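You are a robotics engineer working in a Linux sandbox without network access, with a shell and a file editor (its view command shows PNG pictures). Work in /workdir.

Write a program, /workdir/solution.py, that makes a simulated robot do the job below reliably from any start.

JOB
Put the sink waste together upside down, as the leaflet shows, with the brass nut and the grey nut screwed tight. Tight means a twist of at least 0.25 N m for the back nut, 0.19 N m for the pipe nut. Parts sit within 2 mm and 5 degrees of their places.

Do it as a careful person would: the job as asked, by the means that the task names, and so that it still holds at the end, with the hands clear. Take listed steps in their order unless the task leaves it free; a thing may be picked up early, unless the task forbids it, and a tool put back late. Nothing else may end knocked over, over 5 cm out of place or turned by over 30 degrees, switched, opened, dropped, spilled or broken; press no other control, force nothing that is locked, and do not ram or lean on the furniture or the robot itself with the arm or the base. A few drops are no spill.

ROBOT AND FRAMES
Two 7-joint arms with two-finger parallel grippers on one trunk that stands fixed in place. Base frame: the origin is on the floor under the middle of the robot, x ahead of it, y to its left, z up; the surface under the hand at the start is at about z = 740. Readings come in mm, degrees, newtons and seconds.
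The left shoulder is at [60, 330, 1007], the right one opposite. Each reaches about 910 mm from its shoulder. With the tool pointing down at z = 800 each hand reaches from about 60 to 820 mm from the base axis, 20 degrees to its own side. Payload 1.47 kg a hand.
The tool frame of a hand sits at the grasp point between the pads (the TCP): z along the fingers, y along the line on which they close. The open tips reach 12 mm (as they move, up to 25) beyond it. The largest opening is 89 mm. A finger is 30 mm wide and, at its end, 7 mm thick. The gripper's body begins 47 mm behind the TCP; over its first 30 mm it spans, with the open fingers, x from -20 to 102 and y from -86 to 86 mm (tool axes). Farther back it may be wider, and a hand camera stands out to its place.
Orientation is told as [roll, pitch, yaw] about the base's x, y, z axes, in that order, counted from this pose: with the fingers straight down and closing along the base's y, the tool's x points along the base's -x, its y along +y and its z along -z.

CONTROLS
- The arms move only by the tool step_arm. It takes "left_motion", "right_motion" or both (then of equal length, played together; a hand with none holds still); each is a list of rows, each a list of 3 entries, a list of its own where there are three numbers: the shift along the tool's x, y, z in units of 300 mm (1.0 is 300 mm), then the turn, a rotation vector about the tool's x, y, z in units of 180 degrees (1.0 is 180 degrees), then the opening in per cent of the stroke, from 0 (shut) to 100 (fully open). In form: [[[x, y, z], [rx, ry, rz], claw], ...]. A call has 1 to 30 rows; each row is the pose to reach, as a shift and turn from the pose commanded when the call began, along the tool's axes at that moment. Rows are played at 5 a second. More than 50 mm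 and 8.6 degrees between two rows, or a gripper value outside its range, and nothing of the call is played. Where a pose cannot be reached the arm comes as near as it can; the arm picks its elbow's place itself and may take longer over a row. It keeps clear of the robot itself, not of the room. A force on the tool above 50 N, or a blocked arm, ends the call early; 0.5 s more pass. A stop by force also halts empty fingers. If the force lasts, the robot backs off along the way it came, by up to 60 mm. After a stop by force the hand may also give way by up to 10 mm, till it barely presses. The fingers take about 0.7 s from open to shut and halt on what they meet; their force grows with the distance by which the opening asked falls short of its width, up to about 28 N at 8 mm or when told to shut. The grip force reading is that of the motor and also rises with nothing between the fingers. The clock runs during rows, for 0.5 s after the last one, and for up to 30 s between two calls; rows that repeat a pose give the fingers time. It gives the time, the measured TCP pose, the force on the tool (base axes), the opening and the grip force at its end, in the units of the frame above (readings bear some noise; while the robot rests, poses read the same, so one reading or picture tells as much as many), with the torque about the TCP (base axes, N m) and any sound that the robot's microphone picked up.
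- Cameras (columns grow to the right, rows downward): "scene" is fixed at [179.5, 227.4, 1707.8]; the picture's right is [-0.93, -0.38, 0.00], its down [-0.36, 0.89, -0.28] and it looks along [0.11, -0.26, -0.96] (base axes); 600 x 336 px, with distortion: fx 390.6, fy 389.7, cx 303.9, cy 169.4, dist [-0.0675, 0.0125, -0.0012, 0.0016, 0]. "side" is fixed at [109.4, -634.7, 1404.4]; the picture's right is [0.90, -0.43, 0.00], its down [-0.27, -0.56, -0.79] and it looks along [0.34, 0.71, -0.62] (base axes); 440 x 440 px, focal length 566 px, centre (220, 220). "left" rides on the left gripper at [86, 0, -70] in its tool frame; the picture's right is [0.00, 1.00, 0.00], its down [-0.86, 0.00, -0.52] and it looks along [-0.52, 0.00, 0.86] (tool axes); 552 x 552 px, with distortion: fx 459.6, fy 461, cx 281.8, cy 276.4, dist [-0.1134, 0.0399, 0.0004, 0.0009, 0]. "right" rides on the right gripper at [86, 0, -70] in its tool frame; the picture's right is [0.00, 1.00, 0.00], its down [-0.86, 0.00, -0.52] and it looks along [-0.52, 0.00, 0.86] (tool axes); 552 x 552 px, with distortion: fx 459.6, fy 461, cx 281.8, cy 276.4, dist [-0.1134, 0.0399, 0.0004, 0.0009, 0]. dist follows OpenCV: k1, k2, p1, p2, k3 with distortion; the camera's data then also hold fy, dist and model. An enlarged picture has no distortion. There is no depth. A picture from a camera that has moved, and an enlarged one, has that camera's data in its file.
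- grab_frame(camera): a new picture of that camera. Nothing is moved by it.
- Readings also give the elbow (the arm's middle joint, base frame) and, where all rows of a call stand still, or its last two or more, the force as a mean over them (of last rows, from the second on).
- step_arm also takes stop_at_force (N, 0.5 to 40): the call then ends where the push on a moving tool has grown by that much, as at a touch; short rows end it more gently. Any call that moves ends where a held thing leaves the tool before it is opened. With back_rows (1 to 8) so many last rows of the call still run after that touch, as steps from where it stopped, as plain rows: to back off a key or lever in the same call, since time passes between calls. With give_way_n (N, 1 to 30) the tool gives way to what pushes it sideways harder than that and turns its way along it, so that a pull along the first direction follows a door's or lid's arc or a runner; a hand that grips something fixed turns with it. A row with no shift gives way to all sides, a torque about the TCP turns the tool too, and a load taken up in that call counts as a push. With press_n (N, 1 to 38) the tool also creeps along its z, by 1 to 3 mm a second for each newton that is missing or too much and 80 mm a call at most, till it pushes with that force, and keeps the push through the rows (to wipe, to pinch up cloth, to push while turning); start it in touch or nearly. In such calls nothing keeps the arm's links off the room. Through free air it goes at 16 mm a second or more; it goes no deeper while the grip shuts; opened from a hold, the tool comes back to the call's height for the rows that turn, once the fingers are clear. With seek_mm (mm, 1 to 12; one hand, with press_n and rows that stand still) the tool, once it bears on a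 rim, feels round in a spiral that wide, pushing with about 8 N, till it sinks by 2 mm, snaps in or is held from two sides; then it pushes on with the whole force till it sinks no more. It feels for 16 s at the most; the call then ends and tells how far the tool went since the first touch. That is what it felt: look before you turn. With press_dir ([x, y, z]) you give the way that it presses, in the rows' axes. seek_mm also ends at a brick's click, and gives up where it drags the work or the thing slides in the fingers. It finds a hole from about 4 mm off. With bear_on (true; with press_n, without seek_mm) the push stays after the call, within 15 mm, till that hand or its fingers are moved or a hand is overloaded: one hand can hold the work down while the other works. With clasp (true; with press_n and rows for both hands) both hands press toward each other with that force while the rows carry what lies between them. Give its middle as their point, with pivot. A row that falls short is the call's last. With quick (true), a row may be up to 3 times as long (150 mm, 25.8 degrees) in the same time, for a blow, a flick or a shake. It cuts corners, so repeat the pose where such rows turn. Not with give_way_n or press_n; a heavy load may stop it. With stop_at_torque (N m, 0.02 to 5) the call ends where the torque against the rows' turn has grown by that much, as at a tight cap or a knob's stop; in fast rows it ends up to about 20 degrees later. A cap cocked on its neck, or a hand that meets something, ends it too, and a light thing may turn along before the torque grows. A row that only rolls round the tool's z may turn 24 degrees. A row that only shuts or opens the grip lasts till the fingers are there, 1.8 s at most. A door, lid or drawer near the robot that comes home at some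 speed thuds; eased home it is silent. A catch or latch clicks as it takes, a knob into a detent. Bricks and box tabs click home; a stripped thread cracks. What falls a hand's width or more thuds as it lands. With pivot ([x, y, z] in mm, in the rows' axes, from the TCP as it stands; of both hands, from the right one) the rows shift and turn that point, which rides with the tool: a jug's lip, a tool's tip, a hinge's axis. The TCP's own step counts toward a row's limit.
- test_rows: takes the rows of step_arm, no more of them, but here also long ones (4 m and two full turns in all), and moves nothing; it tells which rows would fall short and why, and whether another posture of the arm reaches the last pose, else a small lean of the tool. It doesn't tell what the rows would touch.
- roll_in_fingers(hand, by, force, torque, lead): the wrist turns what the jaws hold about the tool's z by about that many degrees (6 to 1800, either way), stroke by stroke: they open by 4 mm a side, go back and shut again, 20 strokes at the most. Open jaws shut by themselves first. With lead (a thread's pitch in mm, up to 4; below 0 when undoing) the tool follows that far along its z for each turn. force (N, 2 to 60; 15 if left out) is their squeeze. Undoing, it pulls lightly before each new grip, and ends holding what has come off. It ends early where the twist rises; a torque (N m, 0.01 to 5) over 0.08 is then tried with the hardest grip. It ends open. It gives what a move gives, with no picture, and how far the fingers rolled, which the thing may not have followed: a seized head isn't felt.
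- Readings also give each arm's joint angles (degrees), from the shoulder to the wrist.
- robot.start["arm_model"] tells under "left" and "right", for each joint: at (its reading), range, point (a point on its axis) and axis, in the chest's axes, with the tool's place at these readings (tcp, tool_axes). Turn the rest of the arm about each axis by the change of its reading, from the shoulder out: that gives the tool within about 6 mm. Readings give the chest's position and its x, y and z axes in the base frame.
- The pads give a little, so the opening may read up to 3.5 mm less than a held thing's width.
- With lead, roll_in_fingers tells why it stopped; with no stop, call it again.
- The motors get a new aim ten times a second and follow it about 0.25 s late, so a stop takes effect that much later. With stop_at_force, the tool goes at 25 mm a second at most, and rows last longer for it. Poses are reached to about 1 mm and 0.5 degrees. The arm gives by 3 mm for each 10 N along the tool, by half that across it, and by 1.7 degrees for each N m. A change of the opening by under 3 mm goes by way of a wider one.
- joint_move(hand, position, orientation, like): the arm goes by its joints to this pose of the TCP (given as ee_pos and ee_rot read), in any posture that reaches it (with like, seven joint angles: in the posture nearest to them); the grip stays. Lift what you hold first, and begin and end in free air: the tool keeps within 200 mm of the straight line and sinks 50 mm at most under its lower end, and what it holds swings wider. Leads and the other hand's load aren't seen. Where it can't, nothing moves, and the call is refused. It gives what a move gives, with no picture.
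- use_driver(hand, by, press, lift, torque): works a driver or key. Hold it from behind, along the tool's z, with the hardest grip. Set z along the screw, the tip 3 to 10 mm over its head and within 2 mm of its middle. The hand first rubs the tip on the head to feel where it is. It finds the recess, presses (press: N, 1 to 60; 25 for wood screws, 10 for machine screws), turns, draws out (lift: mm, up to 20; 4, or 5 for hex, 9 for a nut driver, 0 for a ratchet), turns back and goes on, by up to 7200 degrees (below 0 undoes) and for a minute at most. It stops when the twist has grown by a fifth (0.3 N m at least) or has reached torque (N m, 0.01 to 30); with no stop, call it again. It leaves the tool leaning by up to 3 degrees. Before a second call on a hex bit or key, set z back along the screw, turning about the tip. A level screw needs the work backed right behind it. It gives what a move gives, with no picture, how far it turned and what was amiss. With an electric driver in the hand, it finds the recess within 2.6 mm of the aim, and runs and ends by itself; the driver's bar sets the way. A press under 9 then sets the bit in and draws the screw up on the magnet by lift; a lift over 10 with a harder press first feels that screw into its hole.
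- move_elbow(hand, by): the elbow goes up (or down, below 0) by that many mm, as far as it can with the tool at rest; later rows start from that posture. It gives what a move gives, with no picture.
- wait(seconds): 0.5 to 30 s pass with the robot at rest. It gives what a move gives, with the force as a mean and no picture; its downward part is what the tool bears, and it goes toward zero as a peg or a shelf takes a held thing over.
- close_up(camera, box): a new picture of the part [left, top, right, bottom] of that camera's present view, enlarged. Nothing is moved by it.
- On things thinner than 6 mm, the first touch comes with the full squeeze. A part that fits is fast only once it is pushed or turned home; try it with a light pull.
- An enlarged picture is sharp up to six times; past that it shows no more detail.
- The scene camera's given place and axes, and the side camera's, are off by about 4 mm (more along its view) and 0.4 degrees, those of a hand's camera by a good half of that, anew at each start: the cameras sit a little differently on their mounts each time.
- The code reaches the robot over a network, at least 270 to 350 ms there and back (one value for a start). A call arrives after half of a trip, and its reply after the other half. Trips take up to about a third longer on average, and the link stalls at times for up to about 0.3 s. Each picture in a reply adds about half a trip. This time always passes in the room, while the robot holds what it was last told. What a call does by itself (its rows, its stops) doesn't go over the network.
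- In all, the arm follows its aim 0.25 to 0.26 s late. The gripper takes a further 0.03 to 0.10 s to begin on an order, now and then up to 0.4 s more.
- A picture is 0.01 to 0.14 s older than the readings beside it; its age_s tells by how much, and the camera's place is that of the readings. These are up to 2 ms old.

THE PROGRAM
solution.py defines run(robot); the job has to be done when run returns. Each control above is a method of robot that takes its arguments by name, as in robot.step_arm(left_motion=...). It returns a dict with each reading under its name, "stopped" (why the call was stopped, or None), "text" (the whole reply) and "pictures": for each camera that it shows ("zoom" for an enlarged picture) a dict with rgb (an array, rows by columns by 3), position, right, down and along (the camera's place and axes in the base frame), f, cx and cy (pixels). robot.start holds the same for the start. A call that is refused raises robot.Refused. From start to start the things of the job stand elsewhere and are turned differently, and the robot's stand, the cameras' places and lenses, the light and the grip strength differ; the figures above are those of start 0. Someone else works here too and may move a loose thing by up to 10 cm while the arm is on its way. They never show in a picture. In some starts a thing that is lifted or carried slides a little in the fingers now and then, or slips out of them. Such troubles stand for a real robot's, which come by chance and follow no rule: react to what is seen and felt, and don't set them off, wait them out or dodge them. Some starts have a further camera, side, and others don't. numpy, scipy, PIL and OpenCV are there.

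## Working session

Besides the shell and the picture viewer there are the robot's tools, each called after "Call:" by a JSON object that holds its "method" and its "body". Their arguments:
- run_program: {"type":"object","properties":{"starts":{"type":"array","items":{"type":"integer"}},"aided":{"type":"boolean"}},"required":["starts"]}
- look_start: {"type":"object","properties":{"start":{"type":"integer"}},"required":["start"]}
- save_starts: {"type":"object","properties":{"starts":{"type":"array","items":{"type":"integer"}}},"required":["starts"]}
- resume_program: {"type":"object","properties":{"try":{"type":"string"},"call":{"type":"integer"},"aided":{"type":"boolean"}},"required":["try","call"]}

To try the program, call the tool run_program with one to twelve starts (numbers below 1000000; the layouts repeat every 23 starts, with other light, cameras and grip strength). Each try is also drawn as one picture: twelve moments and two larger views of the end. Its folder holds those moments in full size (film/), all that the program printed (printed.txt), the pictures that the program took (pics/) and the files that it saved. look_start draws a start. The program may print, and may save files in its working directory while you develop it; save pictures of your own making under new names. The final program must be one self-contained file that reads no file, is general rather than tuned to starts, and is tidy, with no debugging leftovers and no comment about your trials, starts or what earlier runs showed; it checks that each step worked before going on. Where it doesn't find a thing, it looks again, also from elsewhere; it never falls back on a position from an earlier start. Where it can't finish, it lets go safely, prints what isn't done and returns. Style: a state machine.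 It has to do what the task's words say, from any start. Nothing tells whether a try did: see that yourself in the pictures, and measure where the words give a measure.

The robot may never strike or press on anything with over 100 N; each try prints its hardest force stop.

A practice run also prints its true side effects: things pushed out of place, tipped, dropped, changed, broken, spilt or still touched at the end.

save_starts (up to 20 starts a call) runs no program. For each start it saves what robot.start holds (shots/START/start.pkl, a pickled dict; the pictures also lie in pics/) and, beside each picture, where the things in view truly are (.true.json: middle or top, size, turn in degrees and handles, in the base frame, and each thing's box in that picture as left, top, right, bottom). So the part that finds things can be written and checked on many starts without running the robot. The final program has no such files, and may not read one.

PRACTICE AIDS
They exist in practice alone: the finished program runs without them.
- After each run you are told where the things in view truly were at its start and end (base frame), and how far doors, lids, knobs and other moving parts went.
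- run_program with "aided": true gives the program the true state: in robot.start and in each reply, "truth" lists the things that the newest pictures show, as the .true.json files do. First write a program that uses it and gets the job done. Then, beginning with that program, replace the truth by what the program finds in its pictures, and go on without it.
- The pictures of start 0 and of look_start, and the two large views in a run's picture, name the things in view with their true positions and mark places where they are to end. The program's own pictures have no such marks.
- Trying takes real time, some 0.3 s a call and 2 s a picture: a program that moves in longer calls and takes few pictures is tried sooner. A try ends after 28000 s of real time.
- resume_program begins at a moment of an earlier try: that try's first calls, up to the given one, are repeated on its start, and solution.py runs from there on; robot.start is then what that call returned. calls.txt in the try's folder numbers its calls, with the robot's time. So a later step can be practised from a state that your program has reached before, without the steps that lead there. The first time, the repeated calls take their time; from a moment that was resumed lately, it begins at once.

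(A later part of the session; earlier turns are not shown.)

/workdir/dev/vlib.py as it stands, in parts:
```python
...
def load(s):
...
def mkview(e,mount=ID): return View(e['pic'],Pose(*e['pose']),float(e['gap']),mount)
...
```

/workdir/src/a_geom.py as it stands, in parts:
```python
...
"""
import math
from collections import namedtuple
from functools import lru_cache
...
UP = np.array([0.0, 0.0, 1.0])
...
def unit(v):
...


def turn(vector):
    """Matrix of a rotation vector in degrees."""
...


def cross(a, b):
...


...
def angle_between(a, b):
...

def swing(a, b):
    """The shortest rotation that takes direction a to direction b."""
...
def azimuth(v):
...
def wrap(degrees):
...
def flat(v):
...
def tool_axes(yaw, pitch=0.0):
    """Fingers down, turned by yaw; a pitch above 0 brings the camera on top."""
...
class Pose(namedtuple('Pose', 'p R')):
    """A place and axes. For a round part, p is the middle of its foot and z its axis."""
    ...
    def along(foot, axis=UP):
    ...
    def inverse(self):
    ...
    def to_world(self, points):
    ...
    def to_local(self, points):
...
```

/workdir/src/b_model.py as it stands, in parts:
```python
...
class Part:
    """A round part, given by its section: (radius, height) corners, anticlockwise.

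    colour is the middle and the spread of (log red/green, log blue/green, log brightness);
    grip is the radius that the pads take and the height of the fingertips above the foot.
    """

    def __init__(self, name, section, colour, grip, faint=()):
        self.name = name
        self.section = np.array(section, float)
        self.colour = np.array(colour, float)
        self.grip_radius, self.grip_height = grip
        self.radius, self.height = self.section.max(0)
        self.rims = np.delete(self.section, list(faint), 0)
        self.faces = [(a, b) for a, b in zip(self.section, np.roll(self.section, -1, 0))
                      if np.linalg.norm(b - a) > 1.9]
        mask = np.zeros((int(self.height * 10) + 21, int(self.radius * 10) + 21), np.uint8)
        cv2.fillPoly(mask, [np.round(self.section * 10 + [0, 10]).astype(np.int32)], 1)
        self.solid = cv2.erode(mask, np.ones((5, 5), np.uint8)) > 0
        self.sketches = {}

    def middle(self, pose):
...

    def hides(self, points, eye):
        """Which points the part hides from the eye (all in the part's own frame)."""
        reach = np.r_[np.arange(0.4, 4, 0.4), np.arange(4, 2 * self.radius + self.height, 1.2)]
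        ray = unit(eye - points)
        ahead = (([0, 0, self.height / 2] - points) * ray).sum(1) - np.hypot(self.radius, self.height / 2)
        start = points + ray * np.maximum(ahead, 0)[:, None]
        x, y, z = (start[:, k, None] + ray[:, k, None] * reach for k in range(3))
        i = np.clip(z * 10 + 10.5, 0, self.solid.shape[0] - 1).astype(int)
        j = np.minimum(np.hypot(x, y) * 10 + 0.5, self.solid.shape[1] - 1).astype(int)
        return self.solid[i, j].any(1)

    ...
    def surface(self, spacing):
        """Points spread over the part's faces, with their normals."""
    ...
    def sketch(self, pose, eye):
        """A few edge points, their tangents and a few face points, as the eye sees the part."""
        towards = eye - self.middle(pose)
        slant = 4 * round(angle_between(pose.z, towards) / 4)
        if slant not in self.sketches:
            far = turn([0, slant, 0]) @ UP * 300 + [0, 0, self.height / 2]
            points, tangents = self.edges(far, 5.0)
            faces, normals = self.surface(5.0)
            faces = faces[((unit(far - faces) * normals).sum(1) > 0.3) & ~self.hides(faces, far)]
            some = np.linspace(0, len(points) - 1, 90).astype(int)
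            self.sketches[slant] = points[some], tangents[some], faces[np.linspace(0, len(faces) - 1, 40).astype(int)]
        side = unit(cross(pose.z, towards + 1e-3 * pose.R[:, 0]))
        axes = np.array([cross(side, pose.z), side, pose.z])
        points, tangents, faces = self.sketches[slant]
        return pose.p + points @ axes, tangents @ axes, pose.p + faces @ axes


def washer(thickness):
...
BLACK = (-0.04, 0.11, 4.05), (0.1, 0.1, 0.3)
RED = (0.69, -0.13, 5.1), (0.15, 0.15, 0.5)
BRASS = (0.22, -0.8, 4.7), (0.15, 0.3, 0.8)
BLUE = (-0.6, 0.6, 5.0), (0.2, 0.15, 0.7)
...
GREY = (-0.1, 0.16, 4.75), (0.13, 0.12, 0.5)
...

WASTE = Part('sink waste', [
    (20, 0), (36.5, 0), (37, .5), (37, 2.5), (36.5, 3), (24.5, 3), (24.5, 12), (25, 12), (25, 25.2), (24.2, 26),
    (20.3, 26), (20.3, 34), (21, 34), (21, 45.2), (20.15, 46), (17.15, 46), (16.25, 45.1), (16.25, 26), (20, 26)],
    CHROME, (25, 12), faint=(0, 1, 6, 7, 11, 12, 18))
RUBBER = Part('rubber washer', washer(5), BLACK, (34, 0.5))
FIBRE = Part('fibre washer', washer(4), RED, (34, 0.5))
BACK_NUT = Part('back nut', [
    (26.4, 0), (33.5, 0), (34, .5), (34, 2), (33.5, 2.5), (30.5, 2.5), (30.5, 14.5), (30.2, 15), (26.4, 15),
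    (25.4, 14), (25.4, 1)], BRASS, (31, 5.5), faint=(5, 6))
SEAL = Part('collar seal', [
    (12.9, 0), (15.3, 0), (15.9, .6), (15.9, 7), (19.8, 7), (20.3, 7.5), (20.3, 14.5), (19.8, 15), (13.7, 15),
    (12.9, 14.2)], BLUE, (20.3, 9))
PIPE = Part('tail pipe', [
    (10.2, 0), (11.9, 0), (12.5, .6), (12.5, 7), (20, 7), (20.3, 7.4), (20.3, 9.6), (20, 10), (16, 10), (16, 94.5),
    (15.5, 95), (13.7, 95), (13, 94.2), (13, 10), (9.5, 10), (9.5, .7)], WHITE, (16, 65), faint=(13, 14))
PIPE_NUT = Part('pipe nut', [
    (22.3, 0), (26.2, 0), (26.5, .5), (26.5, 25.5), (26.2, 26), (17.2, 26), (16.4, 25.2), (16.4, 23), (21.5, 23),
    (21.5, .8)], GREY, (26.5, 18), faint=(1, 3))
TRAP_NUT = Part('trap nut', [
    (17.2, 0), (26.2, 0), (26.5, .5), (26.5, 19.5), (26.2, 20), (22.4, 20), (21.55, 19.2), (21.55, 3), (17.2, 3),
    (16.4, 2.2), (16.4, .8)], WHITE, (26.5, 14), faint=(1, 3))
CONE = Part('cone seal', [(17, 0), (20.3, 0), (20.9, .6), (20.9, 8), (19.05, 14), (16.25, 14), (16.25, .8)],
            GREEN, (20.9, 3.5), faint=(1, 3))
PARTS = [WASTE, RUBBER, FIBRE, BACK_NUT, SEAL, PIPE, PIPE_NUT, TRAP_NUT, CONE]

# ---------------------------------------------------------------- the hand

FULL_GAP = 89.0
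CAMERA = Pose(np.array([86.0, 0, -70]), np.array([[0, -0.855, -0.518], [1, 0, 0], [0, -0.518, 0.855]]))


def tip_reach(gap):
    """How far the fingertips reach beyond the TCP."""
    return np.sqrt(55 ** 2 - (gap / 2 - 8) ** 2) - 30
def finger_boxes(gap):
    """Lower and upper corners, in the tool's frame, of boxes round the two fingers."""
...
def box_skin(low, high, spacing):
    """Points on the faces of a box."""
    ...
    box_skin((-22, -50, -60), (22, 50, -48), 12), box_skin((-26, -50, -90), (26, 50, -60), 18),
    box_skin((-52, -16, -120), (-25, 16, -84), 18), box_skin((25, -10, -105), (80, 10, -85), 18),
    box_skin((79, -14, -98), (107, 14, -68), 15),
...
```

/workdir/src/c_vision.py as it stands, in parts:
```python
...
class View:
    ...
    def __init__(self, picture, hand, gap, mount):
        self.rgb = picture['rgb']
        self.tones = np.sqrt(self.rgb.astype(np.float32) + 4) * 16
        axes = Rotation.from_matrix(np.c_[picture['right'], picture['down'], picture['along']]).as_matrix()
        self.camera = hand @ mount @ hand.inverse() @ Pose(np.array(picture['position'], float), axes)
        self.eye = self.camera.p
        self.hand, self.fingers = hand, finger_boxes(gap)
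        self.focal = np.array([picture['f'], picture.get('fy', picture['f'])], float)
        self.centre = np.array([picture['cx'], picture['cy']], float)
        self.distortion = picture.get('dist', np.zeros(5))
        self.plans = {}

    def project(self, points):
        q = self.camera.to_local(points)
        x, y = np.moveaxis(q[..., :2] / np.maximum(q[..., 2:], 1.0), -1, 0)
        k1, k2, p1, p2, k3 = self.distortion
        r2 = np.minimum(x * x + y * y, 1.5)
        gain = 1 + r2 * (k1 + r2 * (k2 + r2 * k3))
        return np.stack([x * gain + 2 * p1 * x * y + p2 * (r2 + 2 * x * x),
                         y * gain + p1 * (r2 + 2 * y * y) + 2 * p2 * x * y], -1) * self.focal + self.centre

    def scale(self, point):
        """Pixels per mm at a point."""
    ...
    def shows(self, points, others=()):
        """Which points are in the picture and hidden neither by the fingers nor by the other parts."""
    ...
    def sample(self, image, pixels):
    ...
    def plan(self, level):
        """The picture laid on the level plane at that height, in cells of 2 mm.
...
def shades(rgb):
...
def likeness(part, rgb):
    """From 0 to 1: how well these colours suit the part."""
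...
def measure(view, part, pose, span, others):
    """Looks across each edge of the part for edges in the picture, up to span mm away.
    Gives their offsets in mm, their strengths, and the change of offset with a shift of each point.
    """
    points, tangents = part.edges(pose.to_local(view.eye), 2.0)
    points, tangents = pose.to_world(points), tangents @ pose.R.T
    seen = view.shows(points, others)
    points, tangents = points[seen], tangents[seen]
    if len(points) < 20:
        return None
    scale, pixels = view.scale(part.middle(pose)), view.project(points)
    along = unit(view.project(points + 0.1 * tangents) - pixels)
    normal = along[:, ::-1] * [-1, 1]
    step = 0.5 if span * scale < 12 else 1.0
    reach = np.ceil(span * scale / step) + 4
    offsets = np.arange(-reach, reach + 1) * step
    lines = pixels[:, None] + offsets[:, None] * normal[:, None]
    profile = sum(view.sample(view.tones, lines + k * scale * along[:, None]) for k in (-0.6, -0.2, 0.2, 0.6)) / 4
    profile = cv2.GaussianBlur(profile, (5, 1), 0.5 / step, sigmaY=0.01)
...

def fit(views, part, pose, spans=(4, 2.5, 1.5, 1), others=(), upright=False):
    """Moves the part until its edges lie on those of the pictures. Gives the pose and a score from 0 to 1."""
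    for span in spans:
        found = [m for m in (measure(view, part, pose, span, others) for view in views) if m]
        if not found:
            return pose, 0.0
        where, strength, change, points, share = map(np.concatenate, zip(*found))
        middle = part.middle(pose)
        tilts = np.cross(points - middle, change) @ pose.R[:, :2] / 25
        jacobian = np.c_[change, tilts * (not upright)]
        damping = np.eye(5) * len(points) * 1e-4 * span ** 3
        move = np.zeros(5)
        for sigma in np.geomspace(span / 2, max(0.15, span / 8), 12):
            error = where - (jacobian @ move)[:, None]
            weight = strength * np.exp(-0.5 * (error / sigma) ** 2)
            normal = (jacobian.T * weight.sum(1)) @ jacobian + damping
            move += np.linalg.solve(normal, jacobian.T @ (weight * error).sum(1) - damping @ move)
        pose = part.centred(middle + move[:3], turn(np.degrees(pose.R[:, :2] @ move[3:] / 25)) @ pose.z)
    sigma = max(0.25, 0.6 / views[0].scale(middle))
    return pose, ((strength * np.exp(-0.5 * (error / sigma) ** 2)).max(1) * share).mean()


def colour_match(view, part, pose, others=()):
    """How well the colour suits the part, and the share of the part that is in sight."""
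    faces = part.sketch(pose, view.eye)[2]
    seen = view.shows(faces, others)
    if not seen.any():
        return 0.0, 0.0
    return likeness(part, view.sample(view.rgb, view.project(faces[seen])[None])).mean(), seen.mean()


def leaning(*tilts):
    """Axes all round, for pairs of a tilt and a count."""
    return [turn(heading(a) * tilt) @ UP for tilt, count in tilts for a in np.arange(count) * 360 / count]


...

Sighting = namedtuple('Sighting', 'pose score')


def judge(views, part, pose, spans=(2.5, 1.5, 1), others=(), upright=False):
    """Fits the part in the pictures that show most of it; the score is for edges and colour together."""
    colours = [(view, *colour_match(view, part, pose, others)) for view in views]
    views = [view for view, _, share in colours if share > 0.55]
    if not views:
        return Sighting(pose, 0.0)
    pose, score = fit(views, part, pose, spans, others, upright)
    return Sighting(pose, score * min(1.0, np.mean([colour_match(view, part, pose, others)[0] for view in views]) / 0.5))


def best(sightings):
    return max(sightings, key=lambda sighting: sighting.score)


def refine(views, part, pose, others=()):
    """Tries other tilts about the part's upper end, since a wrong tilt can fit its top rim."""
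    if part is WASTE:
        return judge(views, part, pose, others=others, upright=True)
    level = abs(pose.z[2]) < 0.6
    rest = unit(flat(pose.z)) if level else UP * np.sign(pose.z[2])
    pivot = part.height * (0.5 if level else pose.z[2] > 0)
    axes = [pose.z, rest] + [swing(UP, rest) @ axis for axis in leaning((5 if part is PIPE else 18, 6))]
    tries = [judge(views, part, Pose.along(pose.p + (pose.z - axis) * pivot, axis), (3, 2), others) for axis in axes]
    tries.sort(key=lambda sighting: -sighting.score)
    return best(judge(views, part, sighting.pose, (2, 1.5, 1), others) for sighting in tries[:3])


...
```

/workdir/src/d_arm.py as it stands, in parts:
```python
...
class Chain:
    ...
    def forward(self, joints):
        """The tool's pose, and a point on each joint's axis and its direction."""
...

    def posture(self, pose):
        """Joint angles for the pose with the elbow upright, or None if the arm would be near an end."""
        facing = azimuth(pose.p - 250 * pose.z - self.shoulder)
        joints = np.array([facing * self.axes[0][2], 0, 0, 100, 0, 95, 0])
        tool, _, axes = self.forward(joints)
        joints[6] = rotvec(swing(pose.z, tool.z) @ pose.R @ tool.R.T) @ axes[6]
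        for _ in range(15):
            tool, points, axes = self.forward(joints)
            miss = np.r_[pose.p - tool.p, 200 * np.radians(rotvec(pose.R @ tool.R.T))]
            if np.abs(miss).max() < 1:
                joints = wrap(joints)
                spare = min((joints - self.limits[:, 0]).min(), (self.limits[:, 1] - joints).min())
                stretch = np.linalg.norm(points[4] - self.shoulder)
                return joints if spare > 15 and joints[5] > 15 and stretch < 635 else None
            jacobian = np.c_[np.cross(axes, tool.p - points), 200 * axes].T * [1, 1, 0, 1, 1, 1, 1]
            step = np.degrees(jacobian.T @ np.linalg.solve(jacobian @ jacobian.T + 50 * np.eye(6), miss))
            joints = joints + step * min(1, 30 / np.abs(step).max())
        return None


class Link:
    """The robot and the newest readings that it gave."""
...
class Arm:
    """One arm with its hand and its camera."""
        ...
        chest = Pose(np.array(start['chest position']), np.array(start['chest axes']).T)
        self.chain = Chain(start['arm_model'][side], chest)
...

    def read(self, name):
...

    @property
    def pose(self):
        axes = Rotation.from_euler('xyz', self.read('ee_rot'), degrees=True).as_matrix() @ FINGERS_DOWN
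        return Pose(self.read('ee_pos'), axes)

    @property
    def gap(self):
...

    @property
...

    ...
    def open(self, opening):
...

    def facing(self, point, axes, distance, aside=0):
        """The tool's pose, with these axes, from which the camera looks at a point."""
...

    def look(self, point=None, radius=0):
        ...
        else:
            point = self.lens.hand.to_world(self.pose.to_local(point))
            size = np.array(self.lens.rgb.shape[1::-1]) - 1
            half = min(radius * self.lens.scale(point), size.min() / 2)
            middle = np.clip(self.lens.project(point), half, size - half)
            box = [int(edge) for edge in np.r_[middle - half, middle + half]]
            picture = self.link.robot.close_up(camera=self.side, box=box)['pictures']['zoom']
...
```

Call:
{"method": "resume_program", "body": {"try": "023_start0", "call": 558, "aided": true}}

```text
start 0: the program ran to its end; ended at 1375 s after 237 calls; force stops 0; side effects: none; picture: runs/024_start0/film.png
truly, at the start (base frame, mm): rubber washer middle [430.0, 175.0, 758.0], turned -90.0 degrees; fibre washer middle [335.0, 175.0, 758.0], turned -90.0 degrees; collar seal middle [236.0, 165.0, 747.0], turned 45.0 degrees; tail pipe middle [373.0, -180.0, 795.0], turned 45.0 degrees; trap nut middle [247.0, -183.0, 750.0], turned -47.0 degrees; cone seal middle [321.0, 93.0, 755.0], turned 125.0 degrees; back nut middle [425.0, 87.0, 755.0], turned -90.0 degrees; pipe nut middle [479.0, -26.0, 761.0], turned 149.0 degrees; teal cloth middle [383.0, 334.0, 758.0]; sink waste middle [380.0, -10.0, 771.0], turned -90.0 degrees; parts board middle [380.0, -10.0, 748.0], turned -90.0 degrees; leaflet middle [667.0, -12.0, 873.0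], turned -91.0 degrees; orange towel middle [624.0, 346.0, 760.0]; linen tray middle [480.0, -390.0, 763.0], turned -90.0 degrees
truly, at the end (base frame, mm): rubber washer middle [378.0, -20.0, 753.0], turned 76.0 degrees; fibre washer middle [378.0, -21.0, 758.0], turned 74.0 degrees; tail pipe middle [379.0, -20.0, 843.0], turned -71.0 degrees; trap nut middle [379.0, -20.0, 819.0], turned -47.0 degrees; cone seal middle [379.0, -20.0, 820.0], turned 124.0 degrees; back nut middle [378.0, -20.0, 767.0], turned 71.0 degrees; pipe nut middle [378.0, -20.0, 796.0], turned 38.0 degrees; sink waste middle [378.0, -20.0, 771.0], turned 77.0 degrees; parts board middle [381.0, -9.0, 748.0], turned -90.0 degrees; teal cloth middle [383.0, 334.0, 758.0]; leaflet middle [667.0, -12.0, 873.0], turned -91.0 degrees; orange towel middle [624.0, 346.0, 760.0]; linen tray middle [480.0, -390.0, 763.0], turned -90.0 degrees
 -3, 127, 0, 52, 44]  
   r step_5 t1342.5 [379.8, -20.4, 901.8] [0.2, -0.1, 179.8] F [0.0, 0.31, -0.12] T [0.03, 0.01, 0.01] g 41.0 q [47, 0, -3, 128, 0, 52, 44]  
   r step_5 t1344.3 [379.5, -20.4, 897.7] [0.2, -0.1, 179.8] F [0.32, 0.18, -0.19] T [0.05, 0.06, -0.02] g 41.0 q [47, 0, -3, 128, 0, 51, 44]  
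   r step_5 t1346.2 [379.5, -20.5, 893.6] [0.2, -0.1, 179.8] F [-0.14, 0.03, 0.05] T [-0.01, 0.0, 0.01] g 41.0 q [47, 0, -3, 128, 0, 50, 44]  
   r step_5 t1348.0 [379.6, -20.3, 889.6] [0.2, -0.1, 179.8] F [-0.46, 0.19, -0.33] T [0.03, 0.01, -0.02] g 41.0 q [47, 1, -3, 129, 0, 50, 44]  
   r step_10 t1350.8 [379.1, -20.4, 874.5] [0.2, -0.1, 179.8] F [0.21, 0.06, 0.03] T [0.01, -0.03, -0.03] g 41.0 q [47, 2, -3, 130, 0, 47, 44]  
   r step_10 t1353.7 [379.6, -20.8, 859.7] [0.1, -0.1, 179.8] F [-0.39, 0.34, -0.23] T [0.0, 0.02, 0.02] g 41.0 q [47, 4, -3, 131, 0, 44, 44]  
   r step_6 t1355.7 [379.6, -20.4, 853.3] [0.2, -0.1, 179.8] F [-0.14, -0.27, -0.2] T [0.02, 0.02, -0.01] g 41.0 q [47, 4, -3, 131, 0, 43, 44]  
   TRUE cone seal [379.0, -20.0, 835.0] 124.0 1 [828.0, 842.0]
   TRUE tail pipe [379.0, -20.0, 843.0] -71.0 0 [796.0, 891.0]
   r step_4 t1358.1 [379.6, -20.4, 853.4] [0.2, -0.1, 179.8] F [-0.09, 0.04, 0.17] T [0.0, 0.01, 0.0] g 55.9 q [47, 4, -3, 131, 0, 44, 44]  
   TRUE cone seal [379.0, -20.0, 820.0] 124.0 0 [813.0, 827.0]
   TRUE tail pipe [379.0, -20.0, 843.0] -71.0 0 [796.0, 891.0]
   r step_5 t1360.4 [378.8, -20.0, 960.5] [0.1, -0.1, 179.9] F [-0.45, -0.39, 0.0] T [0.02, 0.01, 0.0] g 55.9 q [46, -4, -2, 122, 0, 61, 44]  
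   TRUE sink waste [378.0, -20.0, 771.0] 77.0 0 [748.0, 794.0]
   TRUE tail pipe [379.0, -20.0, 843.0] -71.0 0 [796.0, 891.0]
   TRUE pipe nut [378.0, -20.0, 796.0] 38.0 0 [783.0, 809.0]
   TRUE trap nut [379.0, -20.0, 819.0] -47.0 0 [809.0, 829.0]
   TRUE cone seal [379.0, -20.0, 820.0] 124.0 0 [813.0, 827.0]
   r wait0 t1364.9 [378.9, -20.1, 960.4] [0.1, -0.1, 179.8] F [-0.13, 0.06, 0.01] T [0.03, 0.0, -0.01] g 55.9 q [46, -4, -2, 122, 0, 61, 44]  
   TRUE cone seal [379.0, -20.0, 820.0] 124.0 0 [813.0, 827.0]
   r wait0 t1369.3 [378.9, -20.1, 960.4] [0.1, -0.1, 179.8] F [-0.14, 0.0, -0.04] T [0.0, -0.01, 0.01] g 55.9 q [46, -4, -2, 122, 0, 61, 44]  
   TRUE cone seal [379.0, -20.0, 820.0] 124.0 0 [813.0, 827.0]
   r wait0 t1373.6 [378.9, -20.1, 960.3] [0.1, -0.1, 179.8] F [-0.24, -0.02, -0.06] T [0.0, -0.01, -0.02] g 55.9 q [46, -4, -2, 122, 0, 61, 44]  
   TRUE cone seal [379.0, -20.0, 820.0] 124.0 0 [813.0, 827.0]
```

```bash
cd /workdir; f=runs/024_start0/printed.txt; grep -E 'CURVE' $f | cut -c1-170; grep -n 'TRUE trap' $f | head; grep -m1 -A14 'CURVE 25' $f | cut -c1-170 | head -3; grep -B8 -m1 'CURVE 36' $f | cut -c1-170
```

```text
CURVE 15 tool -42.7 twist 0.17 Fz 12.67 waste 147.0 rel 30.0
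CURVE 15 tool -45.4 twist 0.17 Fz 12.56 waste 145.0 rel 31.0
CURVE 15 tool -48.8 twist 0.19 Fz 12.63 waste 143.0 rel 32.0
CURVE 15 tool -51.3 twist 0.17 Fz 12.88 waste 141.0 rel 33.0
CURVE 15 tool -54.8 twist 0.16 Fz 13.32 waste 137.0 rel 32.0
CURVE released rel 33.0
CURVE 25 tool -42.5 twist 0.15 Fz 21.35 waste 137.0 rel 34.0
CURVE 25 tool -45.5 twist 0.20 Fz 19.98 waste 136.0 rel 36.0
CURVE 25 tool -48.0 twist 0.25 Fz 19.29 waste 134.0 rel 36.0
CURVE 25 tool -51.2 twist 0.25 Fz 19.04 waste 132.0 rel 37.0
CURVE 25 tool -54.2 twist 0.16 Fz 16.73 waste 129.0 rel 37.0
CURVE released rel 38.0
CURVE 36 tool -42.1 twist 0.26 Fz 22.52 waste 127.0 rel 38.0
CURVE 36 tool -45.5 twist 0.31 Fz 23.12 waste 124.0 rel 38.0
CURVE 36 tool -48.4 twist 0.28 Fz 22.14 waste 121.0 rel 38.0
CURVE 36 tool -51.4 twist 0.28 Fz 21.18 waste 118.0 rel 38.0
CURVE 36 tool -54.3 twist 0.29 Fz 21.49 waste 115.0 rel 38.0
CURVE released rel 38.0
CURVE 36 tool -42.4 twist 0.35 Fz 26.4 waste 114.0 rel 37.0
CURVE 36 tool -45.0 twist 0.32 Fz 25.92 waste 112.0 rel 38.0
CURVE 36 tool -48.6 twist 0.25 Fz 26.09 waste 109.0 rel 38.0
CURVE 36 tool -51.4 twist 0.29 Fz 24.99 waste 106.0 rel 38.0
CURVE 36 tool -54.5 twist 0.23 Fz 25.89 waste 103.0 rel 38.0
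CURVE released rel 38.0
CURVE 36 tool -37.4 twist -0.29 Fz 24.03 waste 104.0 rel 38.0
CURVE 36 tool -34.8 twist -0.30 Fz 24.43 waste 106.0 rel 38.0
CURVE released rel 38.0
CURVE 36 tool -42.3 twist 0.20 Fz 21.55 waste 104.0 rel 39.0
CURVE 36 tool -45.2 twist 0.26 Fz 21.3 waste 102.0 rel 40.0
CURVE 36 tool -48.0 twist 0.34 Fz 21.65 waste 99.0 rel 39.0
CURVE 36 tool -51.3 twist 0.29 Fz 21.18 waste 96.0 rel 40.0
CURVE 36 tool -54.3 twist 0.26 Fz 21.5 waste 93.0 rel 39.0
CURVE 36 tool -57.3 twist 0.28 Fz 21.1 waste 90.0 rel 39.0
CURVE 36 tool -60.3 twist 0.31 Fz 22.11 waste 87.0 rel 40.0
CURVE 36 tool -63.2 twist 0.29 Fz 21.83 waste 84.0 rel 39.0
CURVE 36 tool -66.3 twist 0.25 Fz 22.16 waste 81.0 rel 39.0
CURVE 36 tool -69.6 twist 0.33 Fz 21.56 waste 78.0 rel 40.0
CURVE released rel 39.0
174:   TRUE trap nut [247.0, -183.0, 750.0] -47.0 0 [740.0, 760.0]
190:   TRUE trap nut [378.0, -19.0, 909.0] -47.0 0 [899.0, 919.0]
210:   TRUE trap nut [379.0, -20.0, 820.0] -47.0 1 [809.0, 830.0]
213:   TRUE trap nut [379.0, -20.0, 819.0] -47.0 0 [809.0, 829.0]
219:   TRUE trap nut [379.0, -20.0, 819.0] -47.0 0 [809.0, 829.0]
256:   TRUE trap nut [379.0, -20.0, 819.0] -47.0 0 [809.0, 829.0]
CURVE 25 tool -42.5 twist 0.15 Fz 21.35 waste 137.0 rel 34.0
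   r step_5 t1078.2 [385.2, -28.0, 807.4] [0.4, 43.4, -45.5] F [-1.42, -2.57, 19.98] T [-0.01, 0.18, 0.22] g 52.3 q [11, 22, 14, 123, 42, 59, -138]  
CURVE 25 tool -45.5 twist 0.20 Fz 19.98 waste 136.0 rel 36.0
   r step_4 t1098.5 [385.5, -28.1, 807.7] [0.2, 43.1, -39.8] F [0.23, -0.12, 0.09] T [-0.01, 0.01, -0.01] g 53.3 q [14, 23, 12, 119, 38, 62, -140]  
   r step_6 t1100.5 [385.6, -28.0, 807.6] [0.2, 43.1, -39.8] F [-3.98, -6.75, 20.02] T [-0.13, 0.2, -0.01] g 53.3 q [14, 23, 12, 119, 38, 63, -140]  
   r step_5 t1102.4 [385.6, -27.9, 807.5] [0.4, 43.1, -39.6] F [-2.35, -7.84, 26.1] T [-0.06, 0.32, 0.05] g 53.3 q [14, 23, 12, 119, 38, 62, -140]  
   r step_4 t1104.1 [385.4, -27.5, 804.4] [0.7, 43.1, -39.2] F [-0.5, -3.8, 22.48] T [-0.05, 0.27, 0.16] g 53.2 q [14, 24, 12, 119, 38, 62, -140]  
   r step_5 t1106.0 [385.3, -27.2, 803.6] [0.6, 43.1, -39.3] F [-0.66, -4.56, 27.13] T [-0.12, 0.34, 0.14] g 53.2 q [14, 24, 12, 119, 38, 62, -140]  
   TRUE pipe nut [379.0, -22.0, 796.0] 91.0 0 [783.0, 809.0]
   TRUE sink waste [379.0, -22.0, 771.0] 129.0 0 [748.0, 794.0]
   r step_5 t1108.3 [385.2, -27.4, 801.4] [0.4, 43.0, -42.1] F [0.2, -3.61, 22.52] T [-0.27, 0.32, 0.28] g 53.2 q [14, 23, 12, 121, 40, 60, -140]  
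CURVE 36 tool -42.1 twist 0.26 Fz 22.52 waste 127.0 rel 38.0
```

View /workdir/runs/024_start0/done.png

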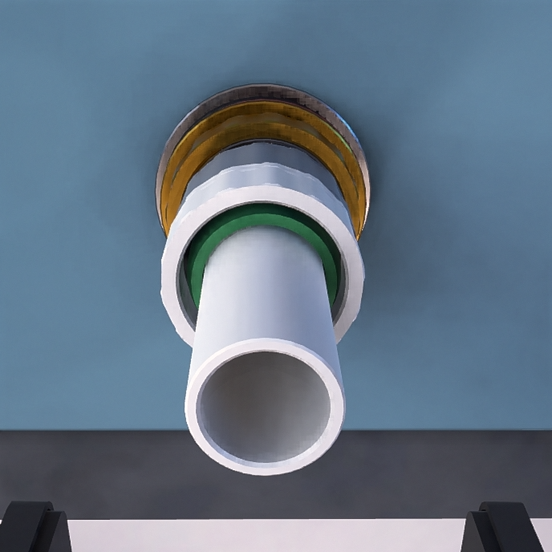

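```bash
cd /workdir; cat > dev/t7.py <<'EOF'
exec(open('/workdir/dev/vlib.py').read())
np.set_printoptions(precision=1,suppress=True,linewidth=200)
M=pickle.load(open('/workdir/dev/mounts.pkl','rb'))
def triangulate(a,b):
    sift=cv2.SIFT_create()
    (ka,da),(kb,db)=(sift.detectAndCompute(cv2.cvtColor(v.rgb,cv2.COLOR_RGB2GRAY),None) for v in (a,b))
    pairs=[m for m,n in cv2.BFMatcher().knnMatch(da,db,k=2) if m.distance<0.75*n.distance]
    def rays(v,px):
        K=np.array([[v.focal[0],0,v.centre[0]],[0,v.focal[1],v.centre[1]],[0,0,1]])
        q=cv2.undistortPoints(np.array(px)[:,None],K,np.array(v.distortion,float))[:,0]
        return unit(np.c_[q,np.ones(len(q))]@v.camera.R.T)
    u,v=rays(a,[ka[m.queryIdx].pt for m in pairs]),rays(b,[kb[m.trainIdx].pt for m in pairs])
    n=np.cross(u,v); base=b.eye-a.eye
    s=(np.cross(base,v)*n).sum(1)/np.maximum((n*n).sum(1),1e-9)
    return (a.eye+u*s[:,None])[(np.abs(unit(n)@base)<3)&(s>150)&(s<700)]
for s in range(46,69):
    d,T=load(s); seen={}
    for k,e in d.items():
        for t in e['truth']:
            c=np.array(t['centre']); 
            if t['name'] in seen and np.linalg.norm(c-seen[t['name']][0])>4 and t['name']!='divider': print('   MOVED',s,t['name'],seen[t['name']][1],'->',k,seen[t['name']][0],c,t.get('tilt'))
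            seen[t['name']]=c,k
    W=np.array(T['sink waste']['centre'],float)
    a,b=(mkview(d[k],Pose(*M[s]['left'])) for k in ('leaf0','leaf1'))
    P=triangulate(a,b); P=P[(P[:,2]>770)&(np.linalg.norm((P-W)[:,:2],axis=1)>120)]
    rng=np.random.default_rng(0); bestm=np.zeros(len(P),bool)
    for _ in range(300):
        p,q,r=P[rng.choice(len(P),3,replace=False)]
        m=np.abs((P-p)@unit(cross(q-p,r-p)))<3
        if m.sum()>bestm.sum(): bestm=m
    c=P[bestm].mean(0); n=np.linalg.svd(P[bestm]-c)[2][2]; n*=np.sign(n@(a.eye-c))
    L=T['leaflet']; lc=np.array(L['centre'],float)
    print(s,len(P),bestm.sum(),'lean %.1f yaw %.1f'%(90-angle_between(n,UP),wrap(azimuth(n)-180)),'true yaw',L['yaw']+90,'centre dist %.1f'%((lc-c)@n),'foot x-W %.0f'%(c[0]+((c[2]-740)*n[2]+(c[1]-W[1])*n[1])/n[0]-W[0]),'base %.0f'%np.linalg.norm(a.eye-b.eye), 'board',np.array(T['parts board']['centre'])-W)
EOF
OMP_NUM_THREADS=1 python3 dev/t7.py
```

```text
46 153 138 lean 30.1 yaw -0.5 true yaw -1.0 centre dist -17.8 foot x-W 189 base 80 board [  0.   0. -23.]
47 232 197 lean 30.1 yaw -14.5 true yaw -15.0 centre dist -17.4 foot x-W 201 base 85 board [  0.   0. -23.]
48 141 141 lean 33.6 yaw 7.2 true yaw 10.0 centre dist -19.8 foot x-W 187 base 79 board [  0.   0. -23.]
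49 179 168 lean 29.9 yaw 1.5 true yaw 1.0 centre dist -20.0 foot x-W 175 base 81 board [  0.   0. -23.]
50 191 191 lean 31.2 yaw -7.2 true yaw -5.0 centre dist -22.4 foot x-W 177 base 79 board [  0.   0. -23.]
51 150 150 lean 34.7 yaw 1.5 true yaw 2.0 centre dist -21.1 foot x-W 144 base 80 board [  0.   0. -23.]
52 156 139 lean 29.8 yaw 7.6 true yaw 8.0 centre dist -20.9 foot x-W 184 base 81 board [  0.   0. -23.]
53 144 139 lean 29.8 yaw -2.5 true yaw -3.0 centre dist -21.3 foot x-W 166 base 81 board [  0.   0. -23.]
54 186 171 lean 29.9 yaw 2.6 true yaw 2.0 centre dist -18.7 foot x-W 178 base 82 board [  0.   0. -23.]
55 201 174 lean 29.8 yaw -13.3 true yaw -13.0 centre dist -19.0 foot x-W 195 base 78 board [  0.   0. -23.]
56 134 124 lean 29.9 yaw -2.0 true yaw -2.0 centre dist -18.3 foot x-W 171 base 79 board [  0.   0. -23.]
57 123 123 lean 31.4 yaw 6.0 true yaw 6.0 centre dist -19.1 foot x-W 181 base 82 board [  0.   0. -23.]
58 161 161 lean 30.6 yaw 1.7 true yaw 4.0 centre dist -20.0 foot x-W 182 base 83 board [  0.   0. -23.]
59 106 106 lean 30.9 yaw -6.6 true yaw -7.0 centre dist -19.2 foot x-W 170 base 79 board [  0.   0. -23.]
60 154 140 lean 30.0 yaw 2.1 true yaw 3.0 centre dist -19.8 foot x-W 173 base 81 board [  0.   0. -23.]
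61 154 154 lean 30.8 yaw 0.2 true yaw 0.0 centre dist -17.8 foot x-W 156 base 77 board [  0.   0. -23.]
62 164 164 lean 30.3 yaw -7.0 true yaw -7.0 centre dist -20.5 foot x-W 197 base 76 board [  0.   0. -23.]
63 114 114 lean 29.9 yaw 3.6 true yaw 4.0 centre dist -21.4 foot x-W 153 base 80 board [  0.   0. -23.]
64 152 133 lean 29.6 yaw 2.1 true yaw 2.0 centre dist -20.2 foot x-W 196 base 80 board [  0.   0. -23.]
65 176 176 lean 33.5 yaw -12.0 true yaw -5.0 centre dist -19.3 foot x-W 177 base 78 board [  0.   0. -23.]
66 126 126 lean 30.1 yaw -2.8 true yaw -3.0 centre dist -20.7 foot x-W 197 base 81 board [  0.   0. -23.]
67 192 192 lean 30.3 yaw 4.4 true yaw 4.0 centre dist -19.5 foot x-W 172 base 81 board [  0.   0. -23.]
68 249 215 lean 30.0 yaw -6.6 true yaw -7.0 centre dist -19.2 foot x-W 176 base 83 board [  0.   0. -23.]
```

```bash
cd /workdir; cat dev/t4.py dev/t3.py | head -70
```

```text
exec(open('/workdir/dev/vlib.py').read())
from multiprocessing import Pool
cv2.setNumThreads(1)
np.set_printoptions(precision=2,suppress=True,linewidth=200)
def job(s):
    d,T=load(s); out={}; txt=''
    W=np.array(T['sink waste']['centre'],float)
    for side in ('left','right'):
        es=[d[f'cal_{side}{k}_zoom'] for k in range(6)]
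        S=[];sc=[]
        for e in es:
            v=mkview(e)
            pose,score=max((fit([v],WASTE,q,upright=True) for q in search(v,WASTE,STANDING,748,2)),key=lambda r:r[1])
            S.append((v.hand,WASTE.middle(pose)));sc.append(score)
        m,miss=solve_mount(S)
        vs=[mkview(e,m) for e in es]
        pose,score=fit(vs,WASTE,Pose.along(W-[0,0,23]),(2.5,1.5,1))
        single=np.array([fit([v],WASTE,pose,(1.5,1))[0].p-pose.p for v in vs])
        out[side]=tuple(m)
        txt+=f"{s} {side:5s} minsc {min(sc):.2f} miss {miss:.2f} d {m.to_world(CAMERA.p)-CAMERA.p} r {rotvec(m.R)} err {WASTE.middle(pose)-W} tilt {angle_between(pose.z,UP):.2f} sc {score:.2f} single max {np.abs(single).max(0)} mean z {single[:,2].mean():.2f}\n"
    return s,out,txt
if __name__=='__main__':
    with Pool(2) as P: R=P.map(job,range(46,69))
    print(''.join(r[2] for r in R))
    pickle.dump({r[0]:r[1] for r in R},open('/workdir/dev/mounts.pkl','wb'))
exec(open('/workdir/dev/vlib.py').read())
from multiprocessing import Pool
cv2.setNumThreads(1)
def job(s):
    d,T=load(s); out=[]
    for key in sys.argv[1].split(','):
      for k2 in [k for k in d if k.startswith(key) and 'zoom' not in k]:
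        v=mkview(d[k2])
        for p in PARTS:
            t0=time.time()
            t=T[p.name]; c=np.array(t['centre'],float)
            fam=[STANDING] if p is WASTE else [STANDING,LYING] if p is PIPE else [PROPPED]
            res=[]
            for f in fam:
                for q in search(v,p,f,746):
                    pose,sc=fit([v],p,q,upright=p is WASTE); cm,share=colour_match(v,p,pose)
                    res.append((sc,cm,share,np.linalg.norm(p.middle(pose)-c),abs(angle_between(pose.z,UP)-t['tilt']),p.lowest(pose),np.linalg.norm((p.middle(pose)-c)[:2]),*p.middle(pose)[:2]))
            vis=v.shows(c+np.array([[x,y,z] for x in (-25,0,25) for y in (-25,0,25) for z in ((-40,40) if p is PIPE and t['tilt']<9 else (0,))])).mean()
            out.append((s,k2,p.name,vis,res,time.time()-t0))
    return out
if __name__=='__main__':
    with Pool(2) as P: R=sum(P.map(job,range(46,69)),[])
    pickle.dump(R,open('/tmp/R.pkl','wb'))
```

```bash
cd /workdir; python3 - <<'EOF'
s=open('src/b_model.py').read()
s=s.replace('''    colour is the middle and the spread of (log red/green, log blue/green, log brightness);
    grip is the radius that the pads take and the height of the fingertips above the foot.
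    """

    def __init__(self, name, section, colour, grip, faint=()):
        self.name = name
        self.section = np.array(section, float)
        self.colour = np.array(colour, float)
        self.grip_radius, self.grip_height = grip
        self.radius, self.height = self.section.max(0)
''','''    colour is the middle and the spread of (log red/green, log blue/green, log brightness).
    width is what the pads take, and grips are heights of the fingertips above the foot, the best first.
    seat is the height of its foot above that of the waste in the finished stack, and drop how far
    above its place it may be let go. faint are the corners that show as no edge.
    """

    def __init__(self, name, section, colour, width, grips, seat, drop=2, faint=()):
        self.name, self.width, self.grips, self.seat, self.drop = name, width, grips, seat, drop
        self.section = np.array(section, float)
        self.colour = np.array(colour, float)
        self.radius, self.height = self.section.max(0)
        self.shoulders = np.array([c for c in self.section if (self.section >= c).all(1).sum() == 1])
''')
s=s.replace('''    def hides(self, points, eye):''','''    def highest(self, pose):
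        r, z = self.section.T
        return pose.p[2] + (z * pose.z[2] + r * np.hypot(*pose.z[:2])).max()

    def distance(self, pose, points):
        """How near the points come to the part, taken as solid."""
        x, y, z = pose.to_local(points).T
        r, top = self.shoulders.T[:, :, None]
        return np.maximum(np.maximum(np.hypot(x, y) - r, z - top), -z).min()

    def grip(self, height, yaw, pitch):
        """The tool's pose, in the part's frame, when it holds the part."""
        axes, depth = tool_axes(yaw, pitch), 10 * abs(np.sin(np.radians(pitch)))
        touch = UP * (height + depth * np.cos(np.radians(pitch)))
        return Pose(touch - axes[:, 2] * (tip_reach(self.width) - depth), axes)

    def hides(self, points, eye):''')
a=s.index("WASTE = Part("); b=s.index("# ---------------------------------------------------------------- the hand")
s=s[:a]+'''WASTE = Part('sink waste', [
    (20, 0), (36.5, 0), (37, .5), (37, 2.5), (36.5, 3), (24.5, 3), (24.5, 12), (25, 12), (25, 25.2), (24.2, 26),
    (20.3, 26), (20.3, 34), (21, 34), (21, 45.2), (20.15, 46), (17.15, 46), (16.25, 45.1), (16.25, 26), (20, 26)],
    CHROME, width=50, grips=(12,), seat=0, faint=(0, 1, 6, 7, 11, 12, 18))
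RUBBER = Part('rubber washer', washer(5), BLACK, width=68, grips=(0, 1.3), seat=3, drop=10)
FIBRE = Part('fibre washer', washer(4), RED, width=68, grips=(0, 1.3), seat=8, drop=10)
BACK_NUT = Part('back nut', [
    (26.4, 0), (33.5, 0), (34, .5), (34, 2), (33.5, 2.5), (30.5, 2.5), (30.5, 14.5), (30.2, 15), (26.4, 15),
    (25.4, 14), (25.4, 1)], BRASS, width=62, grips=(5.5, 9.5), seat=12, faint=(5, 6))
SEAL = Part('collar seal', [
    (12.9, 0), (15.3, 0), (15.9, .6), (15.9, 7), (19.8, 7), (20.3, 7.5), (20.3, 14.5), (19.8, 15), (13.7, 15),
    (12.9, 14.2)], BLUE, width=40.6, grips=(8, 10), seat=39)
PIPE = Part('tail pipe', [
    (10.2, 0), (11.9, 0), (12.5, .6), (12.5, 7), (20, 7), (20.3, 7.4), (20.3, 9.6), (20, 10), (16, 10), (16, 94.5),
    (15.5, 95), (13.7, 95), (13, 94.2), (13, 10), (9.5, 10), (9.5, .7)],
    WHITE, width=32, grips=(62, 48, 75, 35), seat=47.5, faint=(13, 14))
PIPE_NUT = Part('pipe nut', [
    (22.3, 0), (26.2, 0), (26.5, .5), (26.5, 25.5), (26.2, 26), (17.2, 26), (16.4, 25.2), (16.4, 23), (21.5, 23),
    (21.5, .8)], GREY, width=53, grips=(12, 17), seat=35.2, drop=32, faint=(1, 3))
TRAP_NUT = Part('trap nut', [
    (17.2, 0), (26.2, 0), (26.5, .5), (26.5, 19.5), (26.2, 20), (22.4, 20), (21.55, 19.2), (21.55, 3), (17.2, 3),
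    (16.4, 2.2), (16.4, .8)], WHITE, width=53, grips=(10, 13), seat=61.2, drop=25, faint=(1, 3))
CONE = Part('cone seal', [(17, 0), (20.3, 0), (20.9, .6), (20.9, 8), (19.05, 14), (16.25, 14), (16.25, .8)],
            GREEN, width=41.8, grips=(2.5, 4), seat=64.6, drop=25, faint=(1, 3))
PARTS = [WASTE, RUBBER, FIBRE, BACK_NUT, SEAL, PIPE, PIPE_NUT, TRAP_NUT, CONE]

# start is the height at which a nut meets its thread, twist what counts as tight. The hand takes it
# at the height grip, with a pitch that keeps the palm off the pipe, and presses it down while it
# tightens, so that the loose waste does not turn along.
Thread = namedtuple('Thread', 'start lead twist grip pitch press')
THREADS = {BACK_NUT: Thread(21, 2.4, 0.25, 5.5, 0, 34), PIPE_NUT: Thread(44, 2.3, 0.19, 10, 43, 22)}

'''+s[b:]
s=s.replace("box_skin((25, -10, -105), (80, 10, -85), 18)","box_skin((25, -10, -135), (80, 10, -92), 20)")
open('src/b_model.py','w').write(s)

s=open('src/c_vision.py').read()
s=s.replace('''    def project(self, points):''','''    def moved(self, hand, gap):
        """The same camera with the hand elsewhere, for telling what it would see."""
        view = copy.copy(self)
        view.camera, view.hand, view.fingers = hand @ self.hand.inverse() @ self.camera, hand, finger_boxes(gap)
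        return view

    @property
    def eye(self):
        return self.camera.p

    def rays(self, pixels):
        flat_pixels = (np.array(pixels) - self.centre) / self.focal
        ideal = cv2.undistortPoints(flat_pixels[:, None], np.eye(3), np.array(self.distortion, float))[:, 0]
        return unit(np.c_[ideal, np.ones(len(ideal))] @ self.camera.R.T)

    def project(self, points):''')
s=s.replace("        self.eye = self.camera.p\n","")
a=s.index("def colour_match("); b=s.index("def leaning(")
s=s[:a]+'''def colour_match(view, part, pose, others):
    """From 0 to 1: how well the colours where the part is in sight suit it."""
    faces, normals = part.skin
    eye = pose.to_local(view.eye)
    faces = faces[(unit(eye - faces) * normals).sum(1) > 0.3]
    faces = pose.to_world(faces[~part.hides(faces, eye)])
    faces = faces[view.shows(faces, others)]
    return likeness(part, view.sample(view.rgb, view.project(faces)[None])).mean() if len(faces) else 0.0


def in_sight(view, part, pose, others=()):
    """The share of the part's near side that a picture shows."""
    return view.shows(part.sketch(pose, view.eye)[2], others).mean()


'''+s[b:]
a=s.index("def judge("); b=s.index("def best(")
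s=s[:a]+'''def judge(view, part, pose, spans=(2.5, 1.5, 1), others=(), upright=False):
    """Fits the part if the picture takes in enough of it; the score is for edges and colour together."""
    if in_sight(view, part, pose) < 0.5:
        return Sighting(pose, 0.0)
    pose, score = fit(view, part, pose, spans, others, upright)
    return Sighting(pose, score * min(1.0, colour_match(view, part, pose, others) / 0.5))


'''+s[b:]
s=s.replace('''def fit(views, part, pose, spans=(4, 2.5, 1.5, 1), others=(), upright=False):
    """Moves the part until its edges lie on those of the pictures.''','''def fit(view, part, pose, spans, others, upright):
    """Moves the part until its edges lie on those of the picture.''')
s=s.replace('''        found = [m for m in (measure(view, part, pose, span, others) for view in views) if m]
        if not found:
            return pose, 0.0
        where, strength, change, points, share = map(np.concatenate, zip(*found))
''','''        found = measure(view, part, pose, span, others)
        if not found:
            return pose, 0.0
        where, strength, change, points, share = found
''').replace("views[0].scale","view.scale")
a=s.index("def refine(")
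s=s[:a]+'''def refine(view, part, pose, others=()):
    """Tries other tilts about the part's upper end, since a wrong tilt can fit its top rim."""
    if part is WASTE:
        return judge(view, part, pose, (4, 2.5, 1.5, 1), others, upright=True)
    level = abs(pose.z[2]) < 0.6
    rest = unit(flat(pose.z)) if level else UP * np.sign(pose.z[2])
    pivot = part.height * (0.5 if level else pose.z[2] > 0)
    axes = [pose.z, rest] + [swing(UP, rest) @ axis for axis in leaning((5 if part is PIPE else 18, 6))]
    tries = [judge(view, part, Pose.along(pose.p + (pose.z - axis) * pivot, axis), (4, 2.5), others) for axis in axes]
    tries.sort(key=lambda sighting: -sighting.score)
    return best(judge(view, part, sighting.pose, (2, 1.5, 1), others) for sighting in tries[:3])


def triangulate(a, b):
    """Points of the room that two pictures both show."""
    sift = cv2.SIFT_create()
    (marks_a, codes_a), (marks_b, codes_b) = (sift.detectAndCompute(view.rgb.max(2), None) for view in (a, b))
    if min(len(marks_a), len(marks_b)) < 10:
        return np.zeros((0, 3))
    pairs = [m for m, n in cv2.BFMatcher().knnMatch(codes_a, codes_b, k=2) if m.distance < 0.75 * n.distance]
    if not pairs:
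        return np.zeros((0, 3))
    u, v = a.rays([marks_a[m.queryIdx].pt for m in pairs]), b.rays([marks_b[m.trainIdx].pt for m in pairs])
    normal, base = np.cross(u, v), b.eye - a.eye
    depth = (np.cross(base, v) * normal).sum(1) / np.maximum((normal ** 2).sum(1), 1e-9)
    return (a.eye + u * depth[:, None])[(np.abs(unit(normal) @ base) < 3) & (depth > 100) & (depth < 700)]


def plane_through(points, eye):
    """The plane on which most of the points lie, with its z toward the eye, or None."""
    if len(points) < 25:
        return None
    triples = points[np.random.default_rng(0).integers(len(points), size=(400, 3))]
    on = max((np.abs((points - p) @ (unit(cross(q - p, r - p)) + 1e-9)) < 2 for p, q, r in triples
              if np.linalg.norm(cross(q - p, r - p)) > 100), key=np.sum, default=[])
    if np.sum(on) < 25:
        return None
    middle = points[on].mean(0)
    normal = np.linalg.svd(points[on] - middle)[2][2]
    return Pose.along(middle, normal * np.sign(normal @ (eye - middle)))


def board_round(foot, views):
    """The middle, the axes and the half sizes of the plain rectangle on which the waste stands."""
    plans = [view.plan(round(foot[2]))[:3] for view in views]
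    places = np.vstack([cells[seen] for cells, _, seen in plans])[:, :2] - foot[:2]
    hues = np.vstack([shades(rgb[seen])[:, :2] for _, rgb, seen in plans])
    hue = np.median(hues[np.abs(np.hypot(*places.T) - 55) < 10], axis=0)
    alike, seen = np.zeros((2, 500, 500))
    cell = tuple(np.clip(np.round(places / 2).astype(int) + 250, 0, 499).T)
    np.add.at(alike, cell, np.linalg.norm(hues - hue, axis=1) < 0.17)
    np.add.at(seen, cell, 1)
    mask = cv2.morphologyEx((alike > 0.5 * seen).astype(np.uint8), cv2.MORPH_OPEN, np.ones((12, 12)))
    _, labels, sizes, _ = cv2.connectedComponentsWithStats(mask)
    if len(sizes) < 2:
        return None
    inside = (np.argwhere(labels == 1 + sizes[1:, 4].argmax()) - 250.5) * 2
    middle, sides, angle = cv2.minAreaRect(inside.astype(np.float32))
    axes = turn(UP * (angle + 90 * (sides[0] > sides[1])))
    return Block(Pose(foot + np.r_[middle, 0], axes), np.sort(sides) / 2 + 1)
'''
s=s.replace("Sighting = namedtuple('Sighting', 'pose score')","Sighting = namedtuple('Sighting', 'pose score')\nBlock = namedtuple('Block', 'top half')")
open('src/c_vision.py','w').write(s)

s=open('src/b_model.py').read()
s=s.replace("        self.sketches = {}\n","        self.skin, self.sketches = self.surface(4.0), {}\n").replace("faces, normals = self.surface(5.0)","faces, normals = self.skin")
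open('src/b_model.py','w').write(s)
s=open('src/a_geom.py').read()
s=s.replace("import math\n","import copy\nimport math\n")
open('src/a_geom.py','w').write(s)

s=open('src/d_arm.py').read()
s=s.replace('''            point = self.lens.hand.to_world(self.pose.to_local(point))
            size = np.array(self.lens.rgb.shape[1::-1]) - 1
            half = min(radius * self.lens.scale(point), size.min() / 2)
            middle = np.clip(self.lens.project(point), half, size - half)
''','''            lens = self.lens.moved(self.pose, self.gap)
            size = np.array(lens.rgb.shape[1::-1]) - 1
            half = min(radius * lens.scale(point), size.min() / 2)
            middle = np.clip(lens.project(point), half, size - half)
''')
s=s.replace('''                joints = wrap(joints)
                spare = min((joints - self.limits[:, 0]).min(), (self.limits[:, 1] - joints).min())
                stretch = np.linalg.norm(points[4] - self.shoulder)
                return joints if spare > 15 and joints[5] > 15 and stretch < 635 else None
''','''                return wrap(joints) if self.spare(wrap(joints)).min() > 15 else None
''')
s=s.replace('''    def posture(self, pose):''','''    def spare(self, joints):
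        """How far each joint is from its end, or from where the elbow or the wrist is straight."""
        return np.r_[joints - self.limits[:, 0], self.limits[:, 1] - joints, joints[3] - 30, joints[5]]

    def posture(self, pose):''')
s=s.replace('''    @property
    def force(self):''','''    @property
    def joints(self):
        return self.read('joint angles')

    @property
    def force(self):''')
s=s.replace('''    def facing(self, point''','''    def strain(self, pose):
        """A cost for taking this pose: it grows near the ends of the arm's reach."""
        joints = self.chain.posture(pose)
        if joints is None:
            return np.inf
        return (np.maximum(40 - self.chain.spare(joints), 0) ** 2).sum() / 200 + np.abs(joints - self.joints).max() / 150

    def facing(self, point''')
open('src/d_arm.py','w').write(s)
EOF
cat > dev/t8.py <<'EOF'
import glob,pickle,time
exec(''.join(open(f).read() for f in sorted(glob.glob('/workdir/src/[a-d]_*.py'))))
np.set_printoptions(precision=1,suppress=True,linewidth=200)
class R: start=pickle.load(open('/workdir/shots/0/start.pkl','rb'))
a=Arm(Link(R),'left')
for q4 in (10,20,30,40,45,50,60,70): print(q4,np.linalg.norm(a.chain.forward(np.array([0,0,0,q4,0,90,0.]))[1][4]-a.chain.shoulder))
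for p in PARTS: print(p.name,p.shoulders.tolist(),len(p.skin[0]))
EOF
python3 dev/t8.py
```

```text
10 644.7183190153371
20 648.5981590304923
30 647.5754775032283
40 641.6582183928823
45 636.8770122482166
50 630.8923660151228
60 615.3616775632152
70 595.1872115836701
sink waste [[37.0, 2.5], [36.5, 3.0], [25.0, 25.2], [24.2, 26.0], [21.0, 45.2], [20.15, 46.0]] 1359
rubber washer [[34.0, 4.5], [33.5, 5.0]] 332
fibre washer [[34.0, 3.5], [33.5, 4.0]] 279
back nut [[34.0, 2.0], [33.5, 2.5], [30.5, 14.5], [30.2, 15.0]] 531
collar seal [[20.3, 14.5], [19.8, 15.0]] 291
tail pipe [[20.3, 9.6], [20.0, 10.0], [16.0, 94.5], [15.5, 95.0]] 1223
pipe nut [[26.5, 25.5], [26.2, 26.0]] 707
trap nut [[26.5, 19.5], [26.2, 20.0]] 569
cone seal [[20.9, 8.0], [19.05, 14.0]] 282
```

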